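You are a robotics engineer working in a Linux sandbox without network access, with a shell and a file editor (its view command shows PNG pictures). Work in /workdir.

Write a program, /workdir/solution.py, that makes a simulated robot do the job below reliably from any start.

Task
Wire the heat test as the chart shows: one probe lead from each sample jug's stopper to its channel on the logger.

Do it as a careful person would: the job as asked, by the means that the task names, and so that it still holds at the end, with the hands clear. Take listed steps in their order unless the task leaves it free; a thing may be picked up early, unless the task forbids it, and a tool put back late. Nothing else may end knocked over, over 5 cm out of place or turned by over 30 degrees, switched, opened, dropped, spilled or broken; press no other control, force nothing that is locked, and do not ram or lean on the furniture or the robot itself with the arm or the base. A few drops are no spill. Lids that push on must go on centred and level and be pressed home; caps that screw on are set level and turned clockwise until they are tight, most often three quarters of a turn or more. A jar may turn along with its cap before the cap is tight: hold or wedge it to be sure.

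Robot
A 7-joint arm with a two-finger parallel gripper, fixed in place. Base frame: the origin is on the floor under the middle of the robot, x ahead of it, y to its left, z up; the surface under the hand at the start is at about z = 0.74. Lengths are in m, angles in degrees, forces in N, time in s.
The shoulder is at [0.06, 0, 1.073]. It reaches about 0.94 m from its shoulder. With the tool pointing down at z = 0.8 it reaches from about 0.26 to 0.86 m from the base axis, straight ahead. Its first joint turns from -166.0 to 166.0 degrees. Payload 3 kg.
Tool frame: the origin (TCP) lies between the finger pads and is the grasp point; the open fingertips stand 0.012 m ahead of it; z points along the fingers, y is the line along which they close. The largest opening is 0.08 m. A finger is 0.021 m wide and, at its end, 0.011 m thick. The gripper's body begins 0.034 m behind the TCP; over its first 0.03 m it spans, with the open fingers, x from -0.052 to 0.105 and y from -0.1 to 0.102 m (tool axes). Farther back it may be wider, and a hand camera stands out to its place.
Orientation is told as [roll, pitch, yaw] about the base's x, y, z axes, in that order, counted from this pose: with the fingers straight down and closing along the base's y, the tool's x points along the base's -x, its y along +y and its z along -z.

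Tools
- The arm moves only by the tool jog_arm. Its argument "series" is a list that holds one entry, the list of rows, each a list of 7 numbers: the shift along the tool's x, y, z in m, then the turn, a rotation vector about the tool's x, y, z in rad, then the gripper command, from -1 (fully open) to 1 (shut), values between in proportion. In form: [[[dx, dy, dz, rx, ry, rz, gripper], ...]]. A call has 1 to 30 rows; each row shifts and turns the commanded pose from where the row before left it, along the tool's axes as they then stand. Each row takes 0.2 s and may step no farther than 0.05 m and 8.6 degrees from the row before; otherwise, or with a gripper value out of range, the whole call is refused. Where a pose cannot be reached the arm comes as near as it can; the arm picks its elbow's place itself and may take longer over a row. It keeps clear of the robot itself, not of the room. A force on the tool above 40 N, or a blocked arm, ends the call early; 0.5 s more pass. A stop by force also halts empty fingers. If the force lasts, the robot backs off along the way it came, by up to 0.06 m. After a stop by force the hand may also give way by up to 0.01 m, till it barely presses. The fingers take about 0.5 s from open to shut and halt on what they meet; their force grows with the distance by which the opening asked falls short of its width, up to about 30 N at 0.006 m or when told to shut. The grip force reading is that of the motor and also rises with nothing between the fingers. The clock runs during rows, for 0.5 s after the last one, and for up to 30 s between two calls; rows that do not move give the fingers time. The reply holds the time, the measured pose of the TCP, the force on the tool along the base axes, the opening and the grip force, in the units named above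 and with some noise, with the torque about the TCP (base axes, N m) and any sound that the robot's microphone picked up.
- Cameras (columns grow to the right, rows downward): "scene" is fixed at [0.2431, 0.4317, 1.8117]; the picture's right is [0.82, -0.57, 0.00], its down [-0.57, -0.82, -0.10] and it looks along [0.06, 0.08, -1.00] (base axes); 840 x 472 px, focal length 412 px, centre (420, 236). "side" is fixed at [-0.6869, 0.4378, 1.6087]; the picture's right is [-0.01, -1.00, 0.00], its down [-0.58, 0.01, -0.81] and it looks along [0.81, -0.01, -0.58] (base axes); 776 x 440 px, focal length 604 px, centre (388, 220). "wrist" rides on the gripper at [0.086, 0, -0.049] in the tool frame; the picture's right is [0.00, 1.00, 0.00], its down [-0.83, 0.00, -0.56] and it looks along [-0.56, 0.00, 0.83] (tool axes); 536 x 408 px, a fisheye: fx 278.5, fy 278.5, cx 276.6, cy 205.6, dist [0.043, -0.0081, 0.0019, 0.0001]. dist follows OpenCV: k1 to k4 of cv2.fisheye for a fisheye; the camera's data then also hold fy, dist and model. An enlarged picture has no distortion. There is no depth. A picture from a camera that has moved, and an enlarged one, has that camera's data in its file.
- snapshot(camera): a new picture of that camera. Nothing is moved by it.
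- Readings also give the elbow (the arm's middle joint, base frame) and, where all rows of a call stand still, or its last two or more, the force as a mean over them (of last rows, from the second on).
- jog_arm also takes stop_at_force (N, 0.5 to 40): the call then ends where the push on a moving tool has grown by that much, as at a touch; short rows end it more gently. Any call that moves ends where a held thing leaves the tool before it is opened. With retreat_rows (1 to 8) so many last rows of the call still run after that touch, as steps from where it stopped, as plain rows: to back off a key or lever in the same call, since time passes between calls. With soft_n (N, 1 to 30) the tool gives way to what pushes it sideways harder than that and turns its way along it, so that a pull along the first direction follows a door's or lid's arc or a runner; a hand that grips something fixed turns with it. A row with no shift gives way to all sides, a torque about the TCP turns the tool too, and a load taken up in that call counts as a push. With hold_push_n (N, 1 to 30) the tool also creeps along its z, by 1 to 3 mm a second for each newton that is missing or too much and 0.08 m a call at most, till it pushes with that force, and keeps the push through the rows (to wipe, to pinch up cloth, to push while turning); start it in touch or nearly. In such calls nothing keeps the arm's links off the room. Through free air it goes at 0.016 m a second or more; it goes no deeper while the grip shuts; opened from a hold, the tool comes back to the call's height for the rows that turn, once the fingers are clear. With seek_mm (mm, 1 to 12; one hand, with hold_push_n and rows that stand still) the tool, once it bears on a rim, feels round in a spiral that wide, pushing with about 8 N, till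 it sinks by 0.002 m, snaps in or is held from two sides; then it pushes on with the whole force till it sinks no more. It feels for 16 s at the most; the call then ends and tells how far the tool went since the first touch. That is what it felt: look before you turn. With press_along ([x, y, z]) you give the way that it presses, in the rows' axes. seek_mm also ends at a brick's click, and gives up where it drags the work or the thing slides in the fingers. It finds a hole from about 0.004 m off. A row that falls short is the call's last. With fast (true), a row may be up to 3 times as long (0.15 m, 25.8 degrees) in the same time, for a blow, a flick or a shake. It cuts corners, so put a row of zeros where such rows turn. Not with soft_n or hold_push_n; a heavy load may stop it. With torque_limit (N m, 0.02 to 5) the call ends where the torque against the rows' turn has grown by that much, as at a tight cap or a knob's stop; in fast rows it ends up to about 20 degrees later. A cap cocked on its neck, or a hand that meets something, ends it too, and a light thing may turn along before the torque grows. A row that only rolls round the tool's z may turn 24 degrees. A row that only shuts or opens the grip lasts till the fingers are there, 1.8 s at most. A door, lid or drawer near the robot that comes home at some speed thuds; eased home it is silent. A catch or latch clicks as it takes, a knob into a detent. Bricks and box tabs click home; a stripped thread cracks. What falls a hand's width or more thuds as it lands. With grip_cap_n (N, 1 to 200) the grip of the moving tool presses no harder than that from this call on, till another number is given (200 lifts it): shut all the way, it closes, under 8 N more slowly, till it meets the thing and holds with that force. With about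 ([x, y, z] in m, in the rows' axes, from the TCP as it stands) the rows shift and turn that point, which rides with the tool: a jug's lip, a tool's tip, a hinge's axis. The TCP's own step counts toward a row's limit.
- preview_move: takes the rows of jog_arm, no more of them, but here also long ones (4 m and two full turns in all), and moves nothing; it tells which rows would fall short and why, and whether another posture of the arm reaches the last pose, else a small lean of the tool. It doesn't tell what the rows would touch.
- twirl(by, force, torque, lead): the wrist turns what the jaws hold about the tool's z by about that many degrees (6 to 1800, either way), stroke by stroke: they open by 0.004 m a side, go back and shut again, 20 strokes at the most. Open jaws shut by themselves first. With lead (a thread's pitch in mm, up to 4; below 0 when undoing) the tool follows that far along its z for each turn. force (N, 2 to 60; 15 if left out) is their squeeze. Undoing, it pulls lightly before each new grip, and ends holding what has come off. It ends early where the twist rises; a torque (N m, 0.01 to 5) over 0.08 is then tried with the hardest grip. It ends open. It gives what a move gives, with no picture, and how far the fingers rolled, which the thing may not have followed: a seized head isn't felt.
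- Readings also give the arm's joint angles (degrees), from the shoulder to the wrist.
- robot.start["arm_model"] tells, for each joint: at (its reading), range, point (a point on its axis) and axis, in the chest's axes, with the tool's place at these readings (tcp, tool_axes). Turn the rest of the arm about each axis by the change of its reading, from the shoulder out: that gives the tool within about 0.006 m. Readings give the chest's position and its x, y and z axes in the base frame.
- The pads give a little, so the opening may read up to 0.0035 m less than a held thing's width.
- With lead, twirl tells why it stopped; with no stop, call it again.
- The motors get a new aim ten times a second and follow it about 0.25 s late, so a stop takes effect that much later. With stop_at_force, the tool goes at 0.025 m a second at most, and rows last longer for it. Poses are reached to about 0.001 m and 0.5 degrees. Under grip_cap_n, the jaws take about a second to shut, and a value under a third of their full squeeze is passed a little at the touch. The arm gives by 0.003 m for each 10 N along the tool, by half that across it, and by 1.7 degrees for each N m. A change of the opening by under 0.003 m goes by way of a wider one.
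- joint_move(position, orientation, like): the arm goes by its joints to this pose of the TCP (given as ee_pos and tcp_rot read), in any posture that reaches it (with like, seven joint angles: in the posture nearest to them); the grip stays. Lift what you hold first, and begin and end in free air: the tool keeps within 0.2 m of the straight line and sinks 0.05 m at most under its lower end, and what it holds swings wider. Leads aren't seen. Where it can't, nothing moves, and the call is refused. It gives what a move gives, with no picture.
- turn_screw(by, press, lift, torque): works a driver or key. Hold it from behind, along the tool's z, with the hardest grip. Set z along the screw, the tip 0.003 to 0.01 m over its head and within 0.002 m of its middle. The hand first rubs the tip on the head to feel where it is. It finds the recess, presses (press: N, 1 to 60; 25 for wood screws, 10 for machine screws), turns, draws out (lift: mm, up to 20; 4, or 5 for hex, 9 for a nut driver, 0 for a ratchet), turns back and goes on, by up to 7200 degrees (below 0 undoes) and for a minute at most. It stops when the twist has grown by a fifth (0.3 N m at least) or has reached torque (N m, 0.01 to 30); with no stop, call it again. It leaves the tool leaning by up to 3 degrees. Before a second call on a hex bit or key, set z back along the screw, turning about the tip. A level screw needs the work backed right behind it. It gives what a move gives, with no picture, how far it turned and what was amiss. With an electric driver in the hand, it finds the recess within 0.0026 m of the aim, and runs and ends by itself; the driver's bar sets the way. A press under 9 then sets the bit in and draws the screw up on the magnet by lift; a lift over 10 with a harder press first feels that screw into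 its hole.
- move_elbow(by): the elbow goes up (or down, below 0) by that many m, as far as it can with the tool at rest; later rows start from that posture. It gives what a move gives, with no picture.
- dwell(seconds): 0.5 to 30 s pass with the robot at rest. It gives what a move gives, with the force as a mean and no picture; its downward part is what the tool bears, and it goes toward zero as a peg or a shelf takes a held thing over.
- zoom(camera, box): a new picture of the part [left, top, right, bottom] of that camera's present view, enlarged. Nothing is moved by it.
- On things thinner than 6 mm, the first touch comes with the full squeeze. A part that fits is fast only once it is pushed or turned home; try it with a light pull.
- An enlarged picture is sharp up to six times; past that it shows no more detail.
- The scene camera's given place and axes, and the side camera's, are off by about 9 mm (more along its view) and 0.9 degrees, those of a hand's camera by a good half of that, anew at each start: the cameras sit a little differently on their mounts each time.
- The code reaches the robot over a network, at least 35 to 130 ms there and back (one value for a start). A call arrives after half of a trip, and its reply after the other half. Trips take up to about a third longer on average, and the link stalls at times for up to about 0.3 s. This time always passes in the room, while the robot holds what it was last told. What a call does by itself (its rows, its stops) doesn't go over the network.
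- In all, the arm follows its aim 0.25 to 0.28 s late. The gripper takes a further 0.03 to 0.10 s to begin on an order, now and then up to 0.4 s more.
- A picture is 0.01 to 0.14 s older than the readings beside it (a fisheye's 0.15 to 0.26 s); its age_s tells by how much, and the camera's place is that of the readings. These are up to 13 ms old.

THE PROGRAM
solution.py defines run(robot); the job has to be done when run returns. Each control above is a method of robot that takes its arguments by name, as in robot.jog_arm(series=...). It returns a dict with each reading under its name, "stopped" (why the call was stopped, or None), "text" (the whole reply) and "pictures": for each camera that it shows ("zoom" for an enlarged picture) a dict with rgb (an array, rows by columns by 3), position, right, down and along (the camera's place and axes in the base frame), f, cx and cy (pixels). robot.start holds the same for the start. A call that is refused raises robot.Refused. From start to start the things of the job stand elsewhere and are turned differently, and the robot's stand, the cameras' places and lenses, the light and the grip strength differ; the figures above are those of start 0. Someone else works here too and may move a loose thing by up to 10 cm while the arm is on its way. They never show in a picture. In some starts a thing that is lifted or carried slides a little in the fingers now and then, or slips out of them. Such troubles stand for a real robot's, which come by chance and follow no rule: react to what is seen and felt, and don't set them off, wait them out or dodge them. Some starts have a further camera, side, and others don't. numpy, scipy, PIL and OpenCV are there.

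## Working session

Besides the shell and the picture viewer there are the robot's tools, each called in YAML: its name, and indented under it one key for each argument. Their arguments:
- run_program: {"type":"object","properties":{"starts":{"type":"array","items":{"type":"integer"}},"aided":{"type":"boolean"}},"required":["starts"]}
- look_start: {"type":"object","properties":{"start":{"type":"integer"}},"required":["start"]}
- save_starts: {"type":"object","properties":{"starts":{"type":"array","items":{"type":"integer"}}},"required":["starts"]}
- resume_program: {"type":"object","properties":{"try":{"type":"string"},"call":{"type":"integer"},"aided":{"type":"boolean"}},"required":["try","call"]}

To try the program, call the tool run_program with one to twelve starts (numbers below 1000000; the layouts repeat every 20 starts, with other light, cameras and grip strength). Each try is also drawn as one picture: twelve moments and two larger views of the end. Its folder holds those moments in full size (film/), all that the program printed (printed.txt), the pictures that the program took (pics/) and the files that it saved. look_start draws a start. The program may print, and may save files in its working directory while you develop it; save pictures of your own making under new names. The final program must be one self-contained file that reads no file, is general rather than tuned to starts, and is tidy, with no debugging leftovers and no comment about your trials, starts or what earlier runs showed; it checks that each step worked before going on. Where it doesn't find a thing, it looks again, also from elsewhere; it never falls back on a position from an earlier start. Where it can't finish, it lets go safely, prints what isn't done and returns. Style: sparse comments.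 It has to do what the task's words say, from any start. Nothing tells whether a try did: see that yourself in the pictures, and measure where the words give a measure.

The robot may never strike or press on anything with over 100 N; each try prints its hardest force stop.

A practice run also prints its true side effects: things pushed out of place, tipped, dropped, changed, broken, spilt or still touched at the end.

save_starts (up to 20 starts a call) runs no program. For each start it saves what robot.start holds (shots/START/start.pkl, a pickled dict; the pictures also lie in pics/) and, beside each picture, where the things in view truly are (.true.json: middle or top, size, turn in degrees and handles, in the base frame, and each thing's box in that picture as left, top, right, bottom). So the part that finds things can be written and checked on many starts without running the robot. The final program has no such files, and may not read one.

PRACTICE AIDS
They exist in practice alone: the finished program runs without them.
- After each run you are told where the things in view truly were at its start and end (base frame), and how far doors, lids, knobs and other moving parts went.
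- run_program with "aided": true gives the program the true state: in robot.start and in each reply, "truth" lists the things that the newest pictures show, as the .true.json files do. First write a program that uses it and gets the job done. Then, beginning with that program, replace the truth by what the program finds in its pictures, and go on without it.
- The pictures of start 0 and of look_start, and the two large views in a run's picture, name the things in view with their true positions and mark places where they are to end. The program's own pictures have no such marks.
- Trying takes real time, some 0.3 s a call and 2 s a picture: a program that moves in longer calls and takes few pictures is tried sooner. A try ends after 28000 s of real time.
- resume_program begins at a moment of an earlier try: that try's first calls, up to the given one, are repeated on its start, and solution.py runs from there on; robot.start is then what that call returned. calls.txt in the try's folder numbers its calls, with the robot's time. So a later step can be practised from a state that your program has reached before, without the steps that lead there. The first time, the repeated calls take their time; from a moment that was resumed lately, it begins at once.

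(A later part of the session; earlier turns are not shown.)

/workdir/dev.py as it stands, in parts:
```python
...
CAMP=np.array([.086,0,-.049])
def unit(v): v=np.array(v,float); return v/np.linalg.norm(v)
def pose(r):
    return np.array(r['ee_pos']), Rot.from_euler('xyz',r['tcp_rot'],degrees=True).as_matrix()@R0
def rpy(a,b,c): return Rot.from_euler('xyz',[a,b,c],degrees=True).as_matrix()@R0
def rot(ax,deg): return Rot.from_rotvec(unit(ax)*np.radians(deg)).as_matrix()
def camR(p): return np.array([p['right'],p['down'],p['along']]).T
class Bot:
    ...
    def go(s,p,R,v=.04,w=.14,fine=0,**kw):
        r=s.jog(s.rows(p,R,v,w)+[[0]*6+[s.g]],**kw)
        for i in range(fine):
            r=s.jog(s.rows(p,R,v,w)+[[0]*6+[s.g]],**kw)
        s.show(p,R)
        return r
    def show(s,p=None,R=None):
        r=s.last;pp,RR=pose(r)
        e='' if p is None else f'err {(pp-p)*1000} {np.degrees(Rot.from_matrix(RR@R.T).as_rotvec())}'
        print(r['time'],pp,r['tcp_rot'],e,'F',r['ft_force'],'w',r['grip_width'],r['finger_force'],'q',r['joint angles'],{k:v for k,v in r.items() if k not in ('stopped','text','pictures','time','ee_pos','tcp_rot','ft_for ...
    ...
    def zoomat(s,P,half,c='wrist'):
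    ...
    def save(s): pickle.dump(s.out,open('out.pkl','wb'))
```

View /workdir/v/a.png

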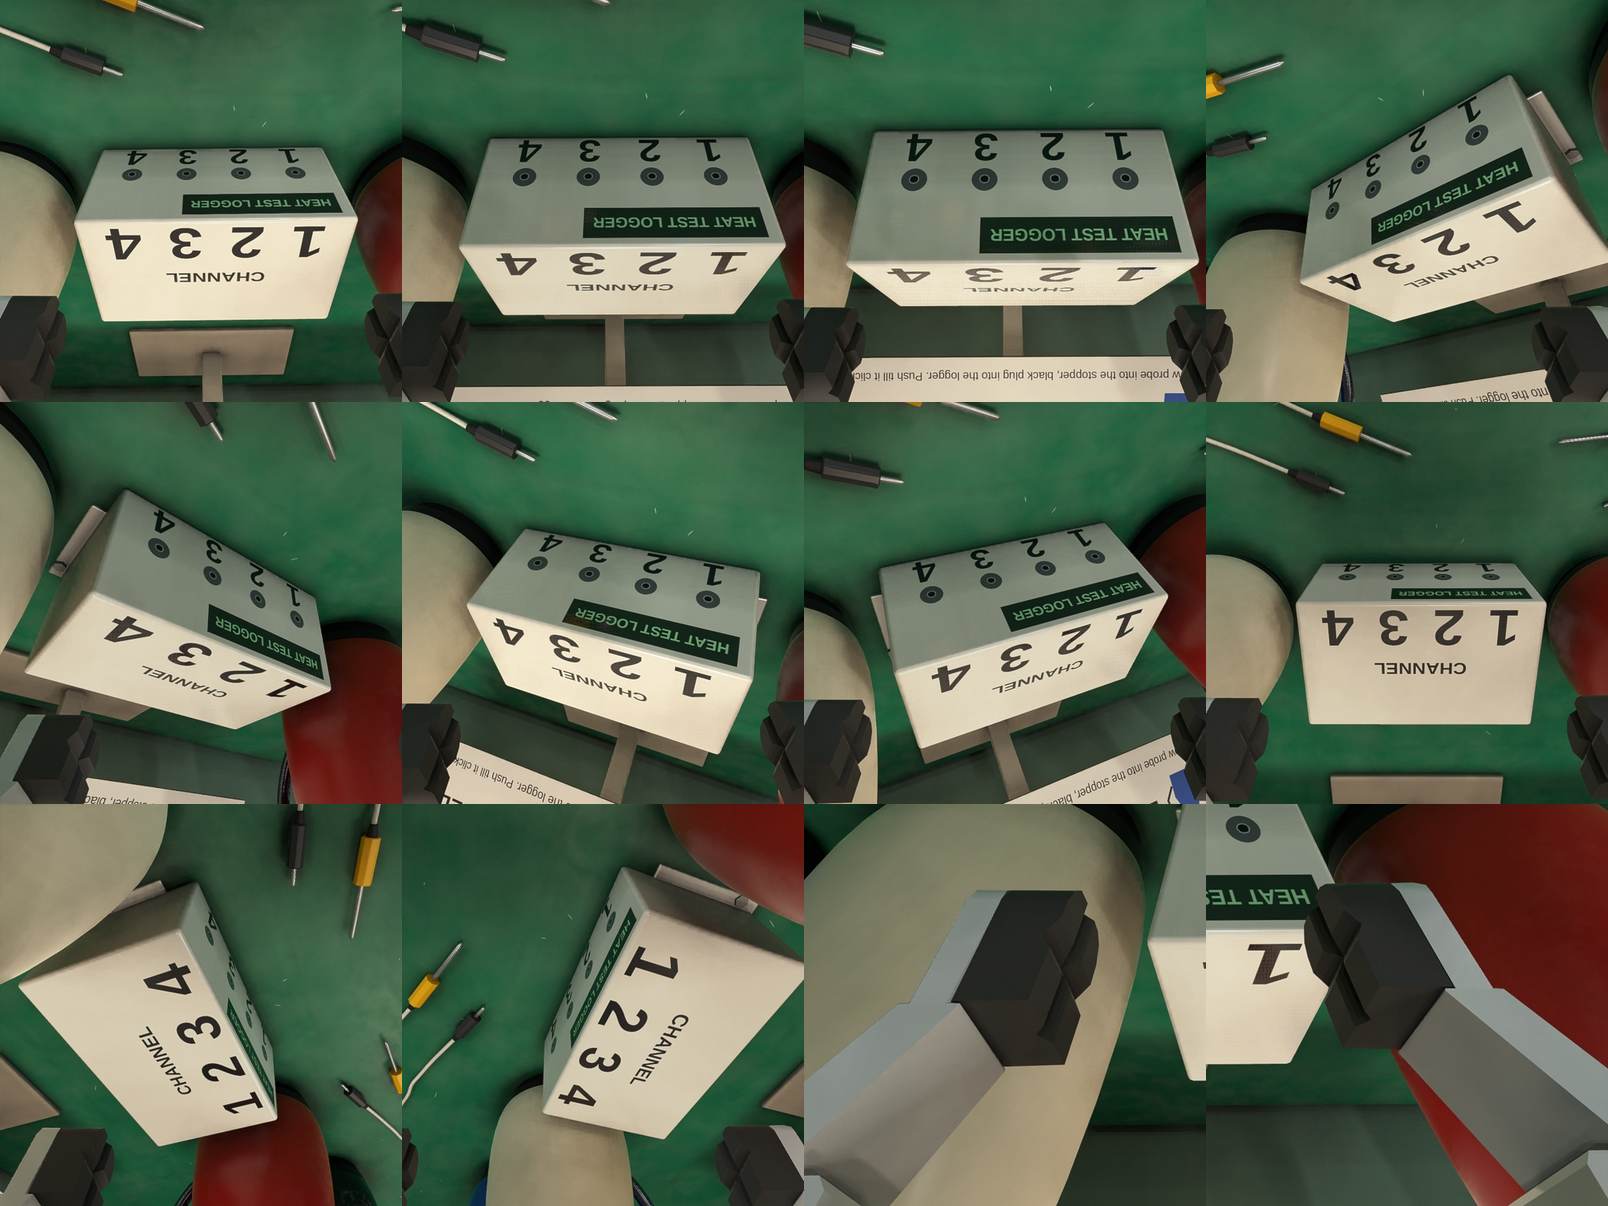

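View /workdir/v/b.png

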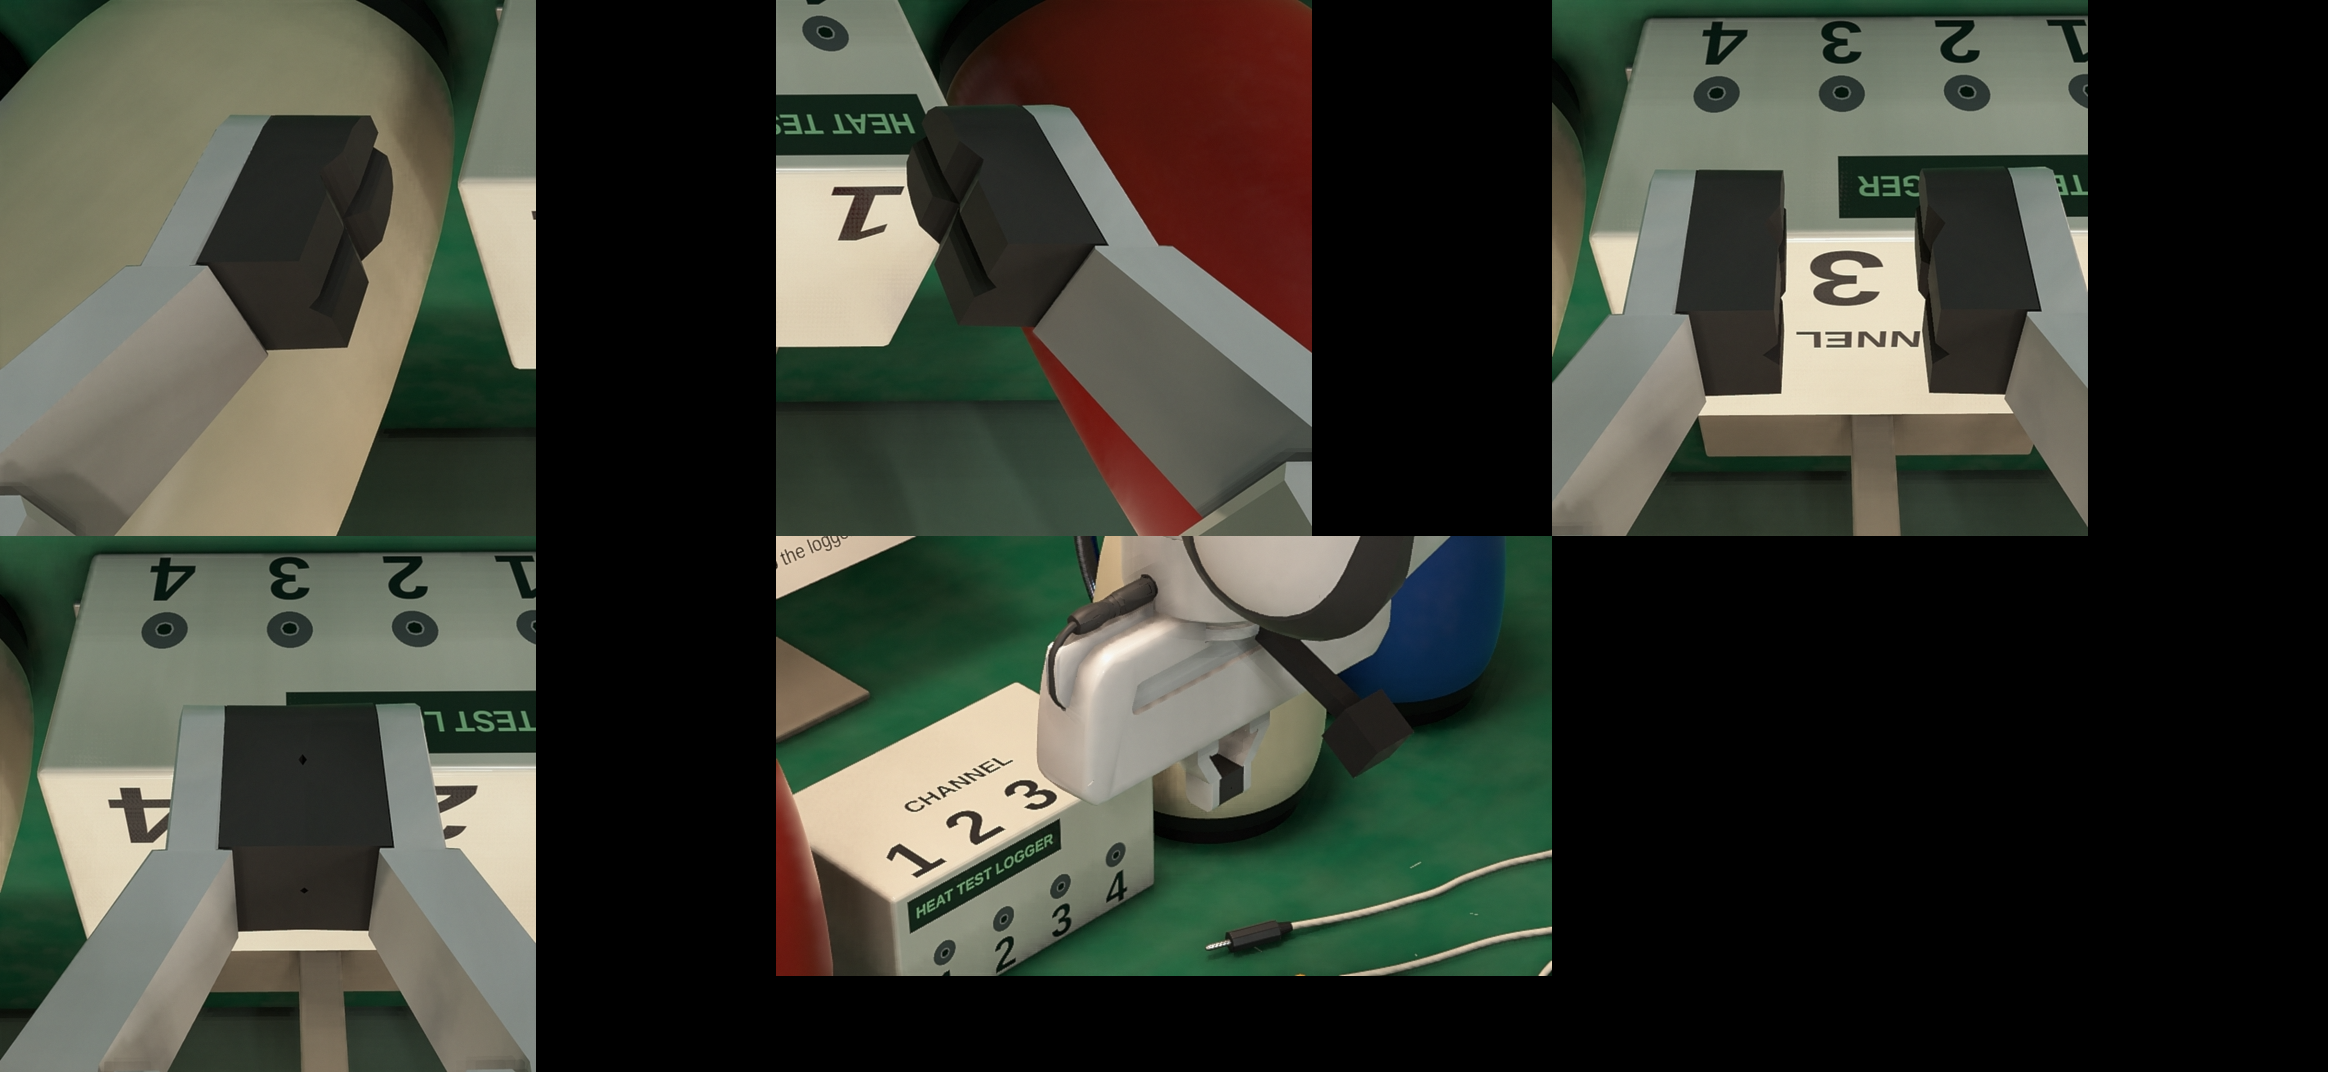

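```bash
cd /workdir; cat > ba.py <<'EOF'
from dev import *
from scipy.optimize import least_squares
out=pickle.load(open('runs/003_start0/out.pkl','rb'))
guess={0:[(295,172),(241,174),(186,174),(132,174)],1:[(716-402,175),(652-402,176),(588-402,176),(524-402,177)],2:[(1125-804,178),(1055-804,178),(984-804,179),(913-804,179)],
3:[(1477-1206,134),(1420-1206,164),(1372-1206,189),(1332-1206,210)],4:[(297,619-402),(258,598-402),(212,575-402),(158,547-402)],5:[(708-402,599-402),(646-402,586-402),(589-402,574-402),(537-402,563-402)],6:[(1095-804,556-402),(1046-804,568-402),(991-804,581-402),(931-804,594-402)],7:[(1490-1206,577-402),(1443-1206,577-402),(1395-1206,577-402),(1347-1206,577-402)]}
obs=[]
for i,g in guess.items():
    p,r,_=out[i]; G=cv2.cvtColor(p['rgb'],cv2.COLOR_RGB2GRAY).astype(np.float32)
    for k,(x,y) in enumerate(g):
        x/=.75;y/=.75
        n=24; sub=cv2.resize(G[int(y)-n:int(y)+n,int(x)-n:int(x)+n],None,fx=4,fy=4,interpolation=cv2.INTER_CUBIC)
        th=(np.percentile(sub,75)+np.median(sub[4*n-12:4*n+12,4*n-36:4*n-20]))/2
        cs,_=cv2.findContours((sub<th).astype(np.uint8),cv2.RETR_EXTERNAL,cv2.CHAIN_APPROX_NONE)
        c=[c for c in cs if cv2.pointPolygonTest(c,(4*n,4*n),False)>0]
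        if not c: continue
        e=cv2.fitEllipse(c[0]); 
        if abs(cv2.contourArea(c[0])/(np.pi/4*e[1][0]*e[1][1])-1)>.02: continue
        u=(np.array(e[0])+.5)/4-.5+[int(x)-n,int(y)-n]
        obs.append((i,k,u,e[1][1]/4))
print(len(obs))
for half in (0,.5):
  def res(x):
    o=[]
    dR=Rot.from_rotvec(x[3:6]).as_matrix()
    for i,k,u,_ in obs:
        p=out[i][0];C=camR(p); c=p['position']+C@x[:3]; X=(C@dR).T@(x[6+3*k:9+3*k]-c)
        o+=list(p['f']*X[:2]/X[2]+[p['cx'],p['cy']]-u-half)
    return np.array(o)
  x0=np.r_[np.zeros(6),np.tile([.44,.545,.78],4)]
  s=least_squares(res,x0);print(s.x[:3]*1000,np.degrees(s.x[3:6]));P=s.x[6:].reshape(4,3);print(P,np.linalg.norm(np.diff(P,axis=0),axis=1),res(s.x).std())
  print(np.sqrt(np.diag(np.linalg.inv(s.jac.T@s.jac)))*.2*1000)
print(res(s.x).reshape(-1,2).round(2).tolist())
for i,k,u,d in obs[:12]:
    p=out[i][0];C=camR(p);X=C.T@(P[k]-p['position']-C@s.x[:3]);print(d*X[2]/p['f'],end=' ')
print()
for p,r,_ in out[:10]:
    pp,R=pose(r); print(R.T@(p['position']-pp), (R.T@camR(p)).ravel())
pickle.dump(s.x,open('cal0.pkl','wb'))
EOF
python3 ba.py
```

```text
32
[-1.0477 -3.4918  3.721 ] [-0.4623 -0.5015 -0.6476]
[[0.3813 0.5805 0.7746]
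 [0.41   0.5522 0.7754]
 [0.4386 0.5239 0.7761]
 [0.4672 0.4957 0.7768]] [0.0403 0.0402 0.0402] 0.6236221120999891
[0.2229 0.2513 0.897  0.8066 0.8276 3.5491 0.2231 0.2342 0.2027 0.1175 0.1342 0.139  0.1181 0.1047 0.1361 0.2199 0.1899 0.196 ]
[-1.0391 -3.4776  3.723 ] [-0.4022 -0.5631 -0.6387]
[[0.3814 0.5804 0.7746]
 [0.41   0.5522 0.7754]
 [0.4386 0.5239 0.7761]
 [0.4672 0.4957 0.7768]] [0.0402 0.0402 0.0402] 0.6238133146834437
[0.2229 0.2512 0.897  0.8065 0.8284 3.5487 0.223  0.2341 0.2026 0.1175 0.1342 0.139  0.1181 0.1047 0.1361 0.2199 0.1899 0.196 ]
[[0.55, 0.06], [0.57, -0.09], [0.6, -0.21], [0.55, -0.37], [-1.28, -0.56], [-1.14, -0.74], [-0.97, -0.93], [-0.78, -1.13], [0.9, -0.12], [0.78, 0.02], [0.92, 0.13], [1.31, 0.19], [-0.17, -0.48], [-0.07, -0.52], [-0.02, -0.56], [-0.01, -0.59], [0.34, -0.62], [0.26, -0.2], [0.1, 0.25], [-0.1, 0.76], [-0.53, 0.3], [-0.48, 0.16], [-0.43, 0.03], [-0.47, -0.17], [0.49, 1.12], [0.07, 1.26], [-0.37, 1.37], [-0.81, 1.44], [0.02, 0.49], [0.15, 0.21], [0.07, -0.08], [-0.09, -0.44]]
0.015103154168463894 0.014693639948237797 0.014588890285853695 0.01482209593442634 0.015288874066332118 0.014742500501582684 0.014639679984039488 0.014971465501131877 0.015328727739388794 0.014777521020248645 0.014656221387292069 0.015017837700765492 
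[ 0.0862  0.0009 -0.0487] [-0.001  -0.8266 -0.5628  1.      0.0001 -0.002   0.0017 -0.5628  0.8267]
[ 0.086   0.0008 -0.0486] [-0.0001 -0.8269 -0.5624  1.      0.0005 -0.0009  0.001  -0.5623  0.8268]
[ 0.086   0.0007 -0.0489] [ 0.0005 -0.827  -0.5621  1.0001  0.0006 -0.      0.0004 -0.5622  0.8271]
[ 0.0863  0.0007 -0.049 ] [-0.0001 -0.826  -0.5637  1.      0.0005 -0.001   0.0011 -0.5637  0.8259]
[ 0.0856  0.0006 -0.0486] [ 0.0005 -0.8273 -0.5618  1.      0.0015 -0.0012  0.0018 -0.5618  0.8273]
[ 0.0859  0.0008 -0.0486] [-0.0008 -0.8263 -0.5631  1.      0.0001 -0.0018  0.0015 -0.5632  0.8263]
[ 0.086   0.0007 -0.048 ] [ 0.0007 -0.827  -0.5623  1.      0.002  -0.0016  0.0025 -0.5622  0.827 ]
[ 0.0863  0.0004 -0.0488] [-0.0007 -0.8269 -0.5624  0.9999 -0.0001 -0.0012  0.0009 -0.5622  0.827 ]
[ 0.0853  0.0002 -0.0488] [ 0.     -0.8278 -0.5611  1.      0.001  -0.0014  0.0016 -0.5613  0.8277]
[ 0.0868  0.0003 -0.049 ] [ 0.0014 -0.8266 -0.5628  1.      0.0007  0.0015 -0.0009 -0.5628  0.8266]
```

```bash
cd /workdir; cat > solution.py <<'EOF'
import sys; sys.path.insert(0,'/workdir')
from dev import *
def run(robot):
    b=Bot(robot)
    b.go([.36,.44,1.05],rpy(0,0,45))
    S=np.array([.424,.538,.776])
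    V=unit([1,1,0]);U=unit([1,-1,0])
    for yaw,tilt,roll,dist,off in [(45,0,0,.26,0),(45,15,0,.22,0),(45,25,0,.2,0),(5,15,0,.24,0),(85,15,0,.24,0),(45,10,20,.24,0),(45,10,-20,.24,0),(45,-15,0,.3,0.05),(45,0,0,.16,.03),(45,0,0,.16,.06),(20,10,0,.18,.03),(70,10,0,.18,.03),(45,15,0,.3,-.05),(45,0,0,.4,.05),(45,15,0,.22,0)]:
        R=rpy(0,0,yaw)@rot([0,1,0],-tilt)@rot([1,0,0],roll)
        al=R@np.array([-.563,0,.826])
        p=S-al*dist-R@CAMP
        p=p-V*(.015+off)
        b.go(p,R,fine=0)
        b.last=robot.dwell(seconds=.5); b.show()
        b.last=robot.dwell(seconds=.5); b.show()
        b.zoomat(S,.09/dist*278)
    b.save()
EOF
```

```text
(no output)
```

run_program:
  starts: [0]

```text
start 0: the program ran to its end; ended at 61 s after 61 calls; force stops 0; side effects: none; picture: runs/004_start0/film.png
truly, at the start (base frame, m): probe lead middle [0.082, 0.586, 0.743]; temperature probe middle [0.221, 0.435, 0.746], turned 49.0 degrees; jack plug middle [0.239, 0.486, 0.746], turned 49.0 degrees; probe lead middle [0.07, 0.678, 0.743]; temperature probe middle [0.236, 0.57, 0.746], turned 51.0 degrees; jack plug middle [0.251, 0.622, 0.746], turned 76.0 degrees; probe lead middle [0.432, 0.225, 0.743]; temperature probe middle [0.255, 0.34, 0.746], turned 52.0 degrees; jack plug middle [0.313, 0.36, 0.746], turned 44.0 degrees; probe lead middle [0.481, 0.247, 0.743]; temperature probe middle [0.378, 0.426, 0.746], turned -157.0 degrees; jack plug middle [0.433, 0.424, 0.746], turned -157.0 degrees; sample jug middle [0.711, 0.349, 0.862], turned -129.0 degrees; sample jug middle [0.594, 0.459, 0.862], turned -135.0 degrees
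truly, at the end (base frame, m): probe lead middle [0.082, 0.586, 0.743]; temperature probe middle [0.221, 0.435, 0.746], turned 49.0 degrees; jack plug middle [0.239, 0.486, 0.746], turned 49.0 degrees; probe lead middle [0.07, 0.678, 0.743]; temperature probe middle [0.236, 0.57, 0.746], turned 51.0 degrees; jack plug middle [0.251, 0.622, 0.746], turned 76.0 degrees; probe lead middle [0.432, 0.225, 0.743]; temperature probe middle [0.255, 0.34, 0.746], turned 52.0 degrees; jack plug middle [0.313, 0.36, 0.746], turned 44.0 degrees; probe lead middle [0.481, 0.247, 0.743]; temperature probe middle [0.378, 0.426, 0.746], turned -157.0 degrees; jack plug middle [0.433, 0.424, 0.746], turned -157.0 degrees; sample jug middle [0.594, 0.459, 0.862], turned -135.0 degrees; sample jug middle [0.342, 0.71, 0.862], turned -135.0 degrees; sample jug middle [0.206, 0.804, 0.862], turned -138.0 degrees; sample jug middle [0.711, 0.349, 0.862], turned -129.0 degrees
.2189 -0.2932  0.9981] [ 0.2777  0.1008 -0.0479] F [0.2, -0.1, 0.2] w 0.0801 0.0 q [51.6, 20.2, 7.0, 126.4, -18.8, 26.6, 54.5] {}
43.8 [0.3615 0.4947 0.8725] [0.3, -10.0, 20.0]  F [0.0, -0.6, -0.3] w 0.0801 0.0 q [51.6, 20.2, 7.1, 126.4, -18.8, 26.7, 54.4] {'mean force': [-0.02, -0.03, -0.02]}
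44.8 [0.3615 0.4947 0.8725] [0.3, -10.0, 20.0]  F [0.7, -0.1, 0.0] w 0.0801 0.0 q [51.6, 20.2, 7.1, 126.4, -18.8, 26.7, 54.4] {'mean force': [-0.32, 0.13, 0.19]}
47.1 [0.3813 0.4759 0.8705] [-0.2, -9.9, 69.8] err [ 0.2068  0.1811 -1.0019] [-0.1616 -0.1506 -0.2346] F [-0.3, -1.2, 0.1] w 0.0801 0.0 q [31.0, 21.1, 23.4, 129.0, -14.2, 22.6, -4.8] {}
48.1 [0.3814 0.476  0.8708] [-0.2, -9.9, 69.8]  F [0.4, -0.1, 0.7] w 0.0801 0.0 q [31.1, 21.0, 23.4, 129.0, -14.2, 22.6, -4.7] {'mean force': [0.02, -0.13, -0.15]}
49.2 [0.3814 0.4759 0.8707] [-0.2, -9.9, 69.8]  F [0.0, 0.2, 0.8] w 0.0801 0.1 q [31.1, 21.1, 23.4, 129.0, -14.2, 22.6, -4.7] {'mean force': [-0.06, 0.15, -0.2]}
50.8 [0.356  0.4689 0.9475] [0.3, -15.2, 44.9] err [ 0.2559 -0.8441  0.93  ] [ 0.3463  0.0631 -0.0218] F [0.2, 0.3, 0.6] w 0.0801 0.1 q [37.0, 6.7, 20.4, 135.8, -13.0, 23.6, 23.2] {}
51.9 [0.3559 0.469  0.9474] [0.3, -15.1, 45.0]  F [-0.3, 0.0, 0.7] w 0.0801 0.1 q [36.9, 6.7, 20.5, 135.8, -12.9, 23.6, 23.1] {'mean force': [-0.21, -0.1, -0.11]}
53.0 [0.3559 0.469  0.9474] [0.3, -15.1, 45.0]  F [0.0, 0.4, -1.1] w 0.0801 0.1 q [36.9, 6.7, 20.5, 135.8, -12.9, 23.6, 23.1] {'mean force': [0.24, -0.03, -0.19]}
54.6 [0.2789 0.3946 1.058 ] [0.2, -0.1, 45.2] err [-0.7088  0.9912  0.6   ] [0.212  0.0711 0.2002] F [-0.3, -0.1, -0.5] w 0.0801 0.0 q [38.6, -16.9, 21.4, 137.8, 7.3, 58.1, 10.0] {}
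55.7 [0.2791 0.3947 1.0579] [0.1, 0.0, 45.2]  F [0.0, 0.0, 0.0] w 0.0801 0.0 q [38.5, -16.8, 21.3, 137.8, 7.3, 58.1, 10.0] {'mean force': [-0.23, 0.11, -0.13]}
56.7 [0.2792 0.3947 1.0579] [0.1, 0.0, 45.2]  F [-1.0, -0.3, 0.8] w 0.0801 0.0 q [38.5, -16.9, 21.3, 137.8, 7.3, 58.1, 10.0] {'mean force': [-0.16, 0.12, 0.08]}
58.8 [0.3647 0.4763 0.8924] [-0.1, -14.6, 44.7] err [ 1.4549 -0.9451 -1.9988] [-0.3506  0.2154 -0.3255] F [0.2, 0.5, -0.8] w 0.0801 0.1 q [38.4, 15.7, 17.5, 133.2, -23.1, 18.8, 31.1] {}
59.8 [0.3648 0.4762 0.8925] [-0.1, -14.6, 44.7]  F [-0.1, -0.4, -0.7] w 0.0801 0.1 q [38.4, 15.6, 17.5, 133.3, -23.1, 18.7, 31.1] {'mean force': [-0.15, -0.03, -0.07]}
60.9 [0.3648 0.4762 0.8924] [-0.1, -14.6, 44.7]  F [-0.4, -0.4, 0.7] w 0.0801 0.0 q [38.4, 15.7, 17.5, 133.3, -23.1, 18.7, 31.1] {'mean force': [-0.14, 0.13, 0.05]}
```

```bash
cd /workdir; cat > ba.py <<'EOF'
from dev import *
from scipy.optimize import least_squares
out=pickle.load(open('runs/004_start0/out.pkl','rb'))
x0=pickle.load(open('cal0.pkl','rb'))
def proj(x,p,P,half=.5):
    dR=Rot.from_rotvec(x[3:6]).as_matrix()
    C=camR(p); c=p['position']+C@x[:3]; X=(C@dR).T@(P-c)
    return p['f']*X[:2]/X[2]+[p['cx']-half,p['cy']-half],X[2]
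obs=[]
for i,(p,r,_) in enumerate(out):
    G=cv2.cvtColor(p['rgb'],cv2.COLOR_RGB2GRAY).astype(np.float32)
    for k in range(4):
        (x,y),z=proj(x0,p,x0[6+3*k:9+3*k])
        n=int(.011*p['f']/z)
        if min(x,y)<n or max(x,y)>536-n: continue
        sub=cv2.resize(G[int(y)-n:int(y)+n,int(x)-n:int(x)+n],None,fx=4,fy=4,interpolation=cv2.INTER_CUBIC)
        th=(np.percentile(sub,75)+np.percentile(sub,12))/2
        cs,_=cv2.findContours((sub<th).astype(np.uint8),cv2.RETR_EXTERNAL,cv2.CHAIN_APPROX_NONE)
        c=[c for c in cs if cv2.pointPolygonTest(c,(4*n,4*n),False)>0]
        if not c: continue
        e=cv2.fitEllipse(c[0]); 
        if abs(cv2.contourArea(c[0])/(np.pi/4*e[1][0]*e[1][1])-1)>.02: continue
        u=(np.array(e[0])+.5)/4-.5+[int(x)-n,int(y)-n]
        obs.append((i,k,u,e[1][1]/4))
print(len(obs))
for mode in (0,1,2):
  def res(x):
    o=[]
    for i,k,u,_ in obs:
        p=dict(out[i][0]); 
        if mode>=1: p['f']*=1+x[18]
        uu,z=proj(x,p,x[6+3*k:9+3*k])
        if mode==2:
            n=(uu-[p['cx'],p['cy']])/p['f']; uu=uu+p['f']*n*x[19]*(n@n)
        o+=list((uu-u)*z/p['f']*1000)
    return np.array(o+list(x[18:]*.01))
  s=least_squares(res,np.r_[x0,0,0]);print(s.x[:3]*1000,np.degrees(s.x[3:6]),s.x[18:]);P=s.x[6:18].reshape(4,3);print(P,np.linalg.norm(np.diff(P,axis=0),axis=1),res(s.x).std())
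  print(np.sqrt(np.diag(np.linalg.inv(s.jac.T@s.jac)))*.1*1000)
  r=res(s.x)[:-2].reshape(-1,2)
  if mode==0:
    for i in range(len(out)): print(i,[r[j].round(2).tolist() for j,o in enumerate(obs) if o[0]==i])
    pickle.dump(s.x,open('cal0b.pkl','wb'))
for p,r,_ in out:
    pp,R=pose(r); print(R.T@(p['position']-pp), (R.T@camR(p)).ravel())
EOF
python3 ba.py
```

```text
60
[-3.3116 -2.2372  4.5374] [-0.1144 -0.0013  0.4439] [0. 0.]
[[0.3817 0.5801 0.7762]
 [0.41   0.5518 0.7763]
 [0.4383 0.5235 0.7763]
 [0.4665 0.4952 0.7763]] [0.04 0.04 0.04] 0.12093062898999837
[    0.0848     0.1049     0.1282     0.2308     0.226      0.5623     0.0762     0.0884     0.1095     0.0754     0.0803     0.1092     0.0804     0.0757
     0.1096     0.0891     0.077      0.1104 10000.     10000.    ]
0 [[0.17, 0.09], [0.15, 0.08], [0.17, 0.09], [0.17, 0.1]]
1 [[-0.08, -0.17], [-0.09, -0.17], [-0.11, -0.17], [-0.13, -0.17]]
2 [[-0.06, -0.12], [-0.01, -0.12], [0.02, -0.11], [0.06, -0.12]]
3 [[0.07, -0.05], [0.07, -0.07], [0.08, -0.1], [0.08, -0.11]]
4 [[0.14, -0.02], [0.15, -0.04], [0.16, -0.06], [0.18, -0.08]]
5 [[-0.29, 0.0], [-0.31, 0.02], [-0.34, 0.03], [-0.36, 0.04]]
6 [[-0.05, 0.2], [-0.03, 0.21], [-0.04, 0.21], [-0.04, 0.21]]
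7 [[0.1, 0.19], [0.08, 0.2], [0.05, 0.21], [0.03, 0.23]]
8 [[0.07, -0.09], [0.07, -0.08], [0.08, -0.08], [0.05, -0.06]]
9 [[-0.08, 0.05], [-0.11, 0.08], [-0.15, 0.1], [-0.19, 0.1]]
10 [[-0.09, -0.11], [-0.04, -0.11], [-0.03, -0.11], [0.0, -0.1]]
11 [[0.08, 0.13], [0.07, 0.12], [0.09, 0.12], [0.1, 0.12]]
12 [[0.05, 0.11], [0.05, 0.09], [0.05, 0.08], [0.06, 0.06]]
13 [[-0.0, -0.17], [-0.04, -0.17], [-0.05, -0.16], [-0.08, -0.15]]
14 [[-0.02, -0.04], [0.0, -0.04], [0.02, -0.05], [0.04, -0.06]]
[-3.3121 -2.2017  4.8494] [-0.103  -0.0015  0.4435] [-0.0016  0.    ]
[[0.3817 0.5801 0.7762]
 [0.41   0.5518 0.7762]
 [0.4383 0.5234 0.7762]
 [0.4665 0.4951 0.7763]] [0.04 0.04 0.04] 0.12054687864675377
[    0.0848     0.1101     0.3197     0.2975     0.226      0.5622     0.0771     0.0889     0.1098     0.0754     0.0805     0.1098     0.0806     0.0758
     0.1101     0.0895     0.078      0.1107     1.5074 10000.    ]
[-3.3112 -2.1487  5.5387] [-0.0935 -0.0011  0.4452] [-0.003  -0.0153]
[[0.3817 0.5801 0.7763]
 [0.41   0.5517 0.7763]
 [0.4383 0.5234 0.7762]
 [0.4665 0.4952 0.7763]] [0.0401 0.04   0.04  ] 0.11906133943372157
[0.0848 0.113  0.46   0.3085 0.2265 0.5637 0.0775 0.0892 0.1102 0.0755 0.0817 0.11   0.0821 0.0759 0.1103 0.0899 0.0785 0.111  1.6534 7.3287]
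[ 0.0862  0.0006 -0.0486] [ 0.0005 -0.8263 -0.5632  1.      0.001  -0.0006  0.0011 -0.5632  0.8263]
[ 0.0859  0.0006 -0.0487] [-0.0001 -0.8266 -0.5628  1.0001  0.0003 -0.0006  0.0007 -0.5628  0.8266]
[ 0.086   0.0007 -0.0491] [ 0.     -0.827  -0.5622  1.      0.001  -0.0013  0.0016 -0.5623  0.8269]
[ 0.0863  0.0005 -0.049 ] [-0.0004 -0.8265 -0.5629  0.9999  0.0005 -0.0014  0.0013 -0.5629  0.8265]
[ 0.0856  0.0006 -0.0488] [ 0.0006 -0.8268 -0.5622  1.0001  0.0015 -0.0009  0.0017 -0.5622  0.827 ]
[ 0.0859  0.001  -0.049 ] [ 0.0002 -0.8271 -0.5621  1.      0.0009 -0.001   0.0015 -0.5621  0.8271]
[ 0.0863  0.0007 -0.0484] [-0.0002 -0.8263 -0.5633  1.      0.0006 -0.0013  0.0014 -0.5632  0.8263]
[ 0.0862  0.0006 -0.0487] [ 0.0003 -0.8268 -0.5626  1.      0.0009 -0.0006  0.001  -0.5626  0.8267]
[ 0.086   0.0007 -0.0487] [-0.0003 -0.8264 -0.5633  1.      0.0003 -0.0011  0.0011 -0.5632  0.8263]
[ 0.0858  0.0009 -0.0486] [-0.0004 -0.8266 -0.5629  1.      0.0002 -0.0008  0.0009 -0.5628  0.8266]
[ 0.0862  0.0007 -0.0491] [-0.0003 -0.8265 -0.5629  1.      0.     -0.0007  0.0006 -0.5629  0.8265]
[ 0.0858  0.001  -0.0488] [-0.0008 -0.8265 -0.5628  1.     -0.     -0.0016  0.0012 -0.5629  0.8266]
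[ 0.0861  0.0005 -0.0488] [ 0.0006 -0.8264 -0.5631  1.      0.0012 -0.0004  0.0011 -0.5632  0.8264]
[ 0.0863  0.0005 -0.0489] [-0.0004 -0.826  -0.5635  1.     -0.0001 -0.0007  0.0004 -0.5636  0.826 ]
[ 0.0861  0.0009 -0.0492] [ 0.0006 -0.8263 -0.563   1.      0.0013 -0.0006  0.0013 -0.5631  0.8264]
```

```bash
cd /workdir; cat >> dev.py <<'EOF'
def project(p,P,x=np.zeros(6)):
    C=camR(p); c=p['position']+C@x[:3]; X=(P-c)@(C@Rot.from_rotvec(x[3:6]).as_matrix())
    if 'dist' in p:
        r=np.hypot(X[...,0],X[...,1])+1e-12; t=np.arctan2(r,X[...,2]); k=p['dist']
        n=X[...,:2]*(t*(1+k[0]*t**2+k[1]*t**4+k[2]*t**6+k[3]*t**8)/r)[...,None]
    else: n=X[...,:2]/X[...,2:]
    return n*p['f']+[p['cx']-.5,p['cy']-.5]
def ortho(p,c,a,b,w,h,res,x=np.zeros(6)):
    i,j=np.meshgrid((np.arange(w)-w/2)*res,(np.arange(h)-h/2)*res)
    P=np.array(c)+i[...,None]*a+j[...,None]*b
    u=project(p,P,x).astype(np.float32)
    return cv2.remap(p['rgb'],u[...,0],u[...,1],cv2.INTER_CUBIC)
def wr(f,im): cv2.imwrite(f,im[...,::-1] if im.ndim==3 else im)
EOF
cat > t.py <<'EOF'
from dev import *
import glob
for s in range(0,20,3):
    r=pickle.load(open(f'shots/{s}/start.pkl','rb'));p=r['pictures']['wrist'];pp,R=pose(r);print(R.T@(p['position']-pp),(R.T@camR(p)).ravel(),p['f'],p['cx'],p['cy'],p['dist'],p['rgb'].shape)
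out=pickle.load(open('runs/004_start0/out.pkl','rb'));x=pickle.load(open('cal0b.pkl','rb'))
ims=[]
for i in (8,9,13):
  row=[]
  for c in ([.433,.424,.746],[.378,.426,.7465]):
    a=np.radians(113);A=np.array([np.cos(a),np.sin(a),0]);B=np.cross(A,[0,0,1])
    im=ortho(out[i][0],c,A,B,800,200,.000125,x); im[:10,::80]=255; im[:20,400]=255;im[100,:20]=255
    row.append(im)
  ims.append(np.hstack(row))
S=x[6:18].reshape(4,3).mean(0);U=unit(x[15:18]-x[6:9])
f=ortho(out[2][0],S,U,np.array([0,0,-1.]),1600,900,.000125,x);f[:10,::80]=255;f[::80,:10]=255
wr('v/a.png',np.vstack(ims+[f]))
EOF
python3 t.py
```

```text
[ 0.0865  0.0005 -0.0489] [-0.0001 -0.8264 -0.5631  1.      0.0003 -0.0006  0.0006 -0.5631  0.8264] 278.5 276.6 205.6 [ 0.043  -0.0081  0.0019  0.0001] (408, 536, 3)
[ 0.0862 -0.0006 -0.0486] [ 0.0019 -0.8271 -0.5621  1.      0.0015  0.0012 -0.0001 -0.5621  0.8271] 278.5 276.6 205.6 [ 0.043  -0.0081  0.0019  0.0001] (408, 536, 3)
[ 0.0856  0.0006 -0.0488] [-0.001  -0.8264 -0.5631  1.     -0.001  -0.0004 -0.0002 -0.5631  0.8264] 278.5 276.6 205.6 [ 0.043  -0.0081  0.0019  0.0001] (408, 536, 3)
[ 0.0855 -0.0003 -0.0488] [ 0.0005 -0.8278 -0.561   1.      0.0003  0.0004 -0.0002 -0.561   0.8278] 278.5 276.6 205.6 [ 0.043  -0.0081  0.0019  0.0001] (408, 536, 3)
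[ 0.0863 -0.0006 -0.0488] [ 0.0001 -0.8277 -0.5613  1.      0.001  -0.0015  0.0017 -0.5613  0.8277] 278.5 276.6 205.6 [ 0.043  -0.0081  0.0019  0.0001] (408, 536, 3)
[ 0.0858  0.0004 -0.0488] [-0.0017 -0.8274 -0.5615  1.     -0.0023  0.0004 -0.0016 -0.5615  0.8274] 278.5 276.6 205.6 [ 0.043  -0.0081  0.0019  0.0001] (408, 536, 3)
[ 0.0863  0.0005 -0.049 ] [ 0.0002 -0.8267 -0.5626  1.     -0.0007  0.0015 -0.0016 -0.5626  0.8267] 278.5 276.6 205.6 [ 0.043  -0.0081  0.0019  0.0001] (408, 536, 3)
```

View /workdir/v/a.png

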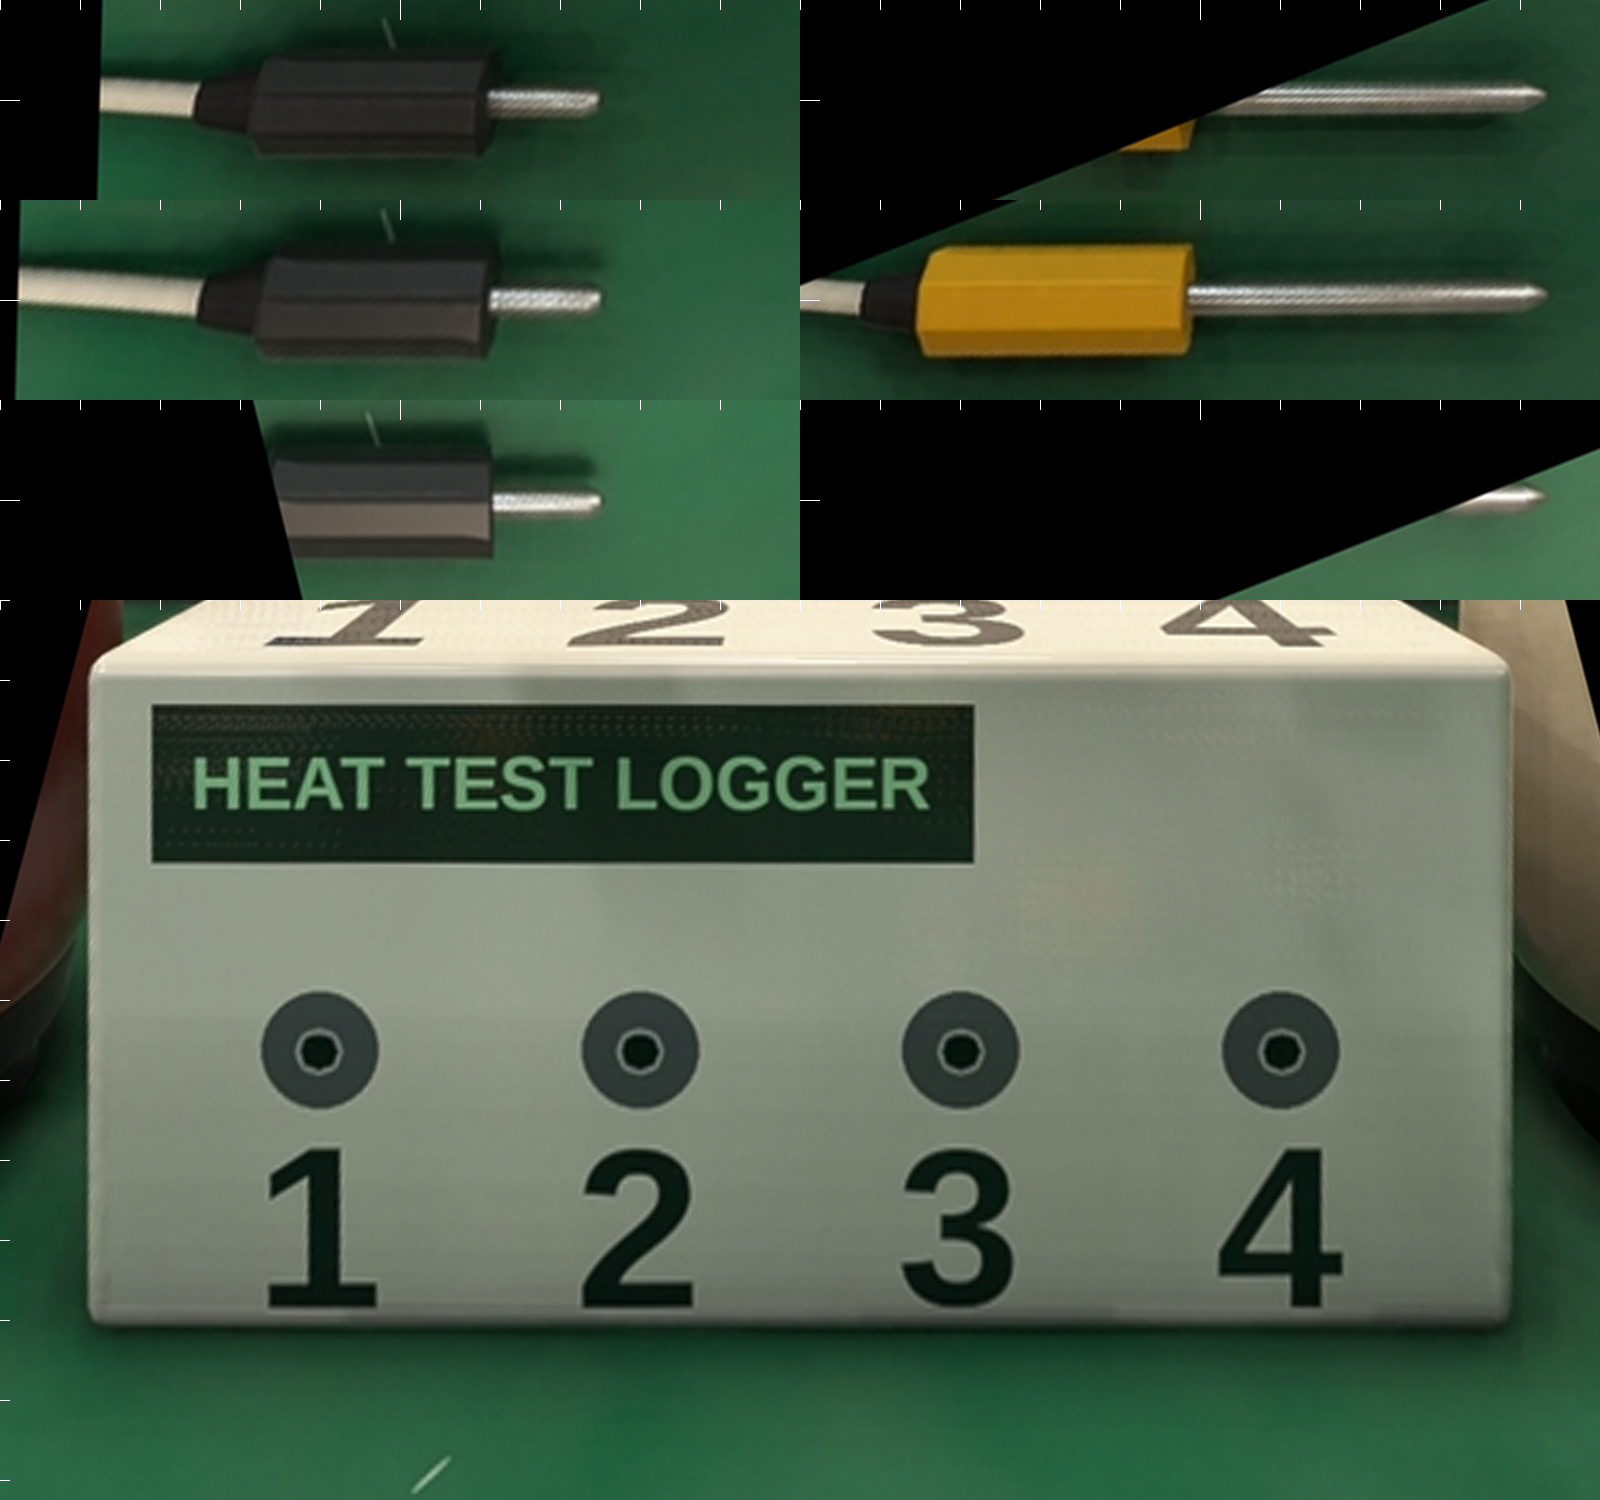

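```bash
cd /workdir; cat >> dev.py <<'EOF'
class Kin:
    def __init__(s,start):
        m=start['arm_model']; s.q0=np.radians(m['at']); s.lim=np.radians(m['range']); s.pt=np.array(m['point'])+start['chest position']; s.ax=np.array([unit(a) for a in m['axis']])
        s.p=np.array(m['tcp'])+start['chest position']; s.R=Rot.from_matrix(np.array(m['tool_axes']).T).as_matrix()
    def fk(s,q):
        R=np.eye(3);t=np.zeros(3);A=[];P=[]
        for i in range(7):
            A.append(R@s.ax[i]);P.append(R@s.pt[i]+t)
            Ri=cv2.Rodrigues(s.ax[i]*(q[i]-s.q0[i]))[0]
            t=t+R@(s.pt[i]-Ri@s.pt[i]);R=R@Ri
        p=R@s.p+t;A=np.array(A);P=np.array(P)
        return p,R@s.R,np.vstack([np.cross(A,p-P).T,A.T]),P
    def ik(s,p,R,q,pull=None,it=60):
        q=q.copy()
        for k in range(it):
            pp,RR,J,_=s.fk(q); e=np.r_[p-pp,cv2.Rodrigues(R@RR.T)[0].ravel()]
            Ji=J.T@np.linalg.inv(J@J.T+1e-4*np.eye(6)); d=Ji@e
            mid=s.lim.mean(1);h=(s.lim[:,1]-s.lim[:,0])/2
            if k<it-10: d+=(np.eye(7)-Ji@J)@(-((q-mid)/h)**5*.5)
            q=np.clip(q+d*min(1,.3/np.abs(d).max()),*s.lim.T)
        return q,np.linalg.norm(e)
def hold(d,a,ahead=True,side=None):
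    """tool frame holding a thing whose tip points along d; side = direction from the hand to the thing across the axis"""
    d=unit(d); n=np.array([0,0,-1.]) if side is None else np.array(side,float); n=unit(n-d*(n@d))
    a=np.radians(a); z=n*np.cos(a)+d*np.sin(a); x=d*np.cos(a)-n*np.sin(a)
    if not ahead: x=-x
    return np.array([x,np.cross(z,x),z]).T
def hd(deg): return np.array([np.cos(np.radians(deg)),np.sin(np.radians(deg)),0])
EOF
cat > t.py <<'EOF'
from dev import *
r=pickle.load(open('shots/0/start.pkl','rb'));K=Kin(r)
rng=np.random.default_rng(0)
def show(n,p,R):
    S=[]
    for i in range(12):
        q=np.radians([45,10,0,125,rng.uniform(-150,150),30,rng.uniform(-200,110)]);q[2]=rng.uniform(-1,1)
        q,e=K.ik(np.array(p),R,q)
        if e<1e-3 and not any(np.abs(q-s).max()<.4 for s in S): S.append(q)
    print(n,[np.degrees(s).round().astype(int).tolist() for s in S])
for d in (-70,-45,0,45,65): show(f'left {d}',[.24,.49,.757],hold(hd(d),45))
for d in (70,110,135,160): show(f'right {d}',[.36,.33,.757],hold(hd(d),45))
show('ins',[.41,.52,.785],hold(hd(45),45))
for n,p in (('black',[.2,.79,1.0]),('red',[.33,.7,1]),('blue',[.7,.335,1]),('far',[.77,.33,1])):
    for d in (0,45,90): show(f'{n} {d}',p,hold([0,0,-1],45,side=hd(d)))
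EOF
python3 t.py
```

```text
left -70 [[72, 47, 6, 98, -27, 78, -16]]
left -45 [[55, 47, 28, 107, -57, 78, -17], [77, 42, 4, 108, -42, 67, -25]]
left 0 [[77, 34, 2, 126, -81, 46, -29], [121, 44, -42, 129, -52, 22, -42]]
left 45 [[48, 33, 22, 133, -139, 37, -28], [141, 65, -53, 124, 163, 12, 91]]
left 65 [[3, 56, 54, 135, -156, 41, -65]]
right 70 [[65, 26, -18, 145, 147, 39, 17], [-49, 82, 56, 141, -154, 27, -123]]
right 110 [[11, 30, 26, 140, 88, 31, 19], [48, 27, -9, 140, 96, 46, 19], [-10, 56, 29, 122, -126, -25, -153], [-21, 48, 56, 142, 64, 7, 30]]
right 135 [[41, 30, -5, 133, 68, 52, 21], [15, 32, 20, 134, 56, 42, 27]]
right 160 [[0, 40, 34, 127, 18, 49, 37], [50, 35, -14, 124, 51, 64, 16]]
ins [[10, 49, 43, 116, -140, 32, -61], [109, 57, -47, 110, 151, 15, 78]]
black 0 [[113, 68, -56, 49, 6, 72, 84], [103, 60, -28, 49, -22, 74, 94]]
black 45 [[67, 39, 20, 85, -70, 38, 84], [102, 40, -26, 88, -32, 23, 68], [117, 47, -44, 90, -3, 19, 50]]
black 90 [[71, 37, 12, 95, 17, 5, -29], [46, 45, 38, 91, -49, 11, 20], [86, 37, -3, 92, 44, 9, -48], [59, 39, 23, 95, -14, 5, -5]]
red 0 [[118, 52, -57, 86, -3, 48, 81], [97, 39, -27, 84, -34, 54, 97]]
red 45 [[103, 34, -39, 107, -17, 6, 48], [113, 39, -47, 107, 17, 6, 22]]
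red 90 [[68, 28, 4, 102, 61, 14, -75], [25, 40, 46, 106, -27, 5, -10]]
blue 0 [[87, 48, -62, 109, 48, 11, 4], [73, 34, -49, 113, -9, 5, 47], [48, 25, -24, 109, -54, 13, 79]]
blue 45 [[0, 27, 33, 113, 30, 0, -51], [37, 24, -6, 107, 71, 12, -79], [-24, 39, 50, 110, -56, 5, 18]]
blue 90 [[8, 30, 15, 96, 48, 49, -101], [27, 30, -8, 94, 60, 56, -106], [-31, 51, 65, 99, -3, 38, -72], [-13, 36, 41, 97, 30, 42, -92]]
far 0 [[58, 40, -39, 98, -4, 9, 39], [70, 48, -50, 97, 31, 12, 14], [46, 35, -25, 97, -31, 12, 58]]
far 45 [[0, 36, 30, 99, 14, 7, -41], [39, 34, -15, 93, 68, 21, -73], [-9, 40, 37, 99, -9, 7, -23], [13, 34, 16, 97, 39, 10, -58], [-18, 46, 47, 97, -38, 10, -2]]
far 90 [[9, 42, 12, 76, 43, 56, -96], [32, 44, -22, 74, 66, 67, -103], [-19, 57, 56, 78, -1, 48, -75]]/workdir/dev.py:89: RuntimeWarning: divide by zero encountered in scalar divide
  q=np.clip(q+d*min(1,.3/np.abs(d).max()),*s.lim.T)
```

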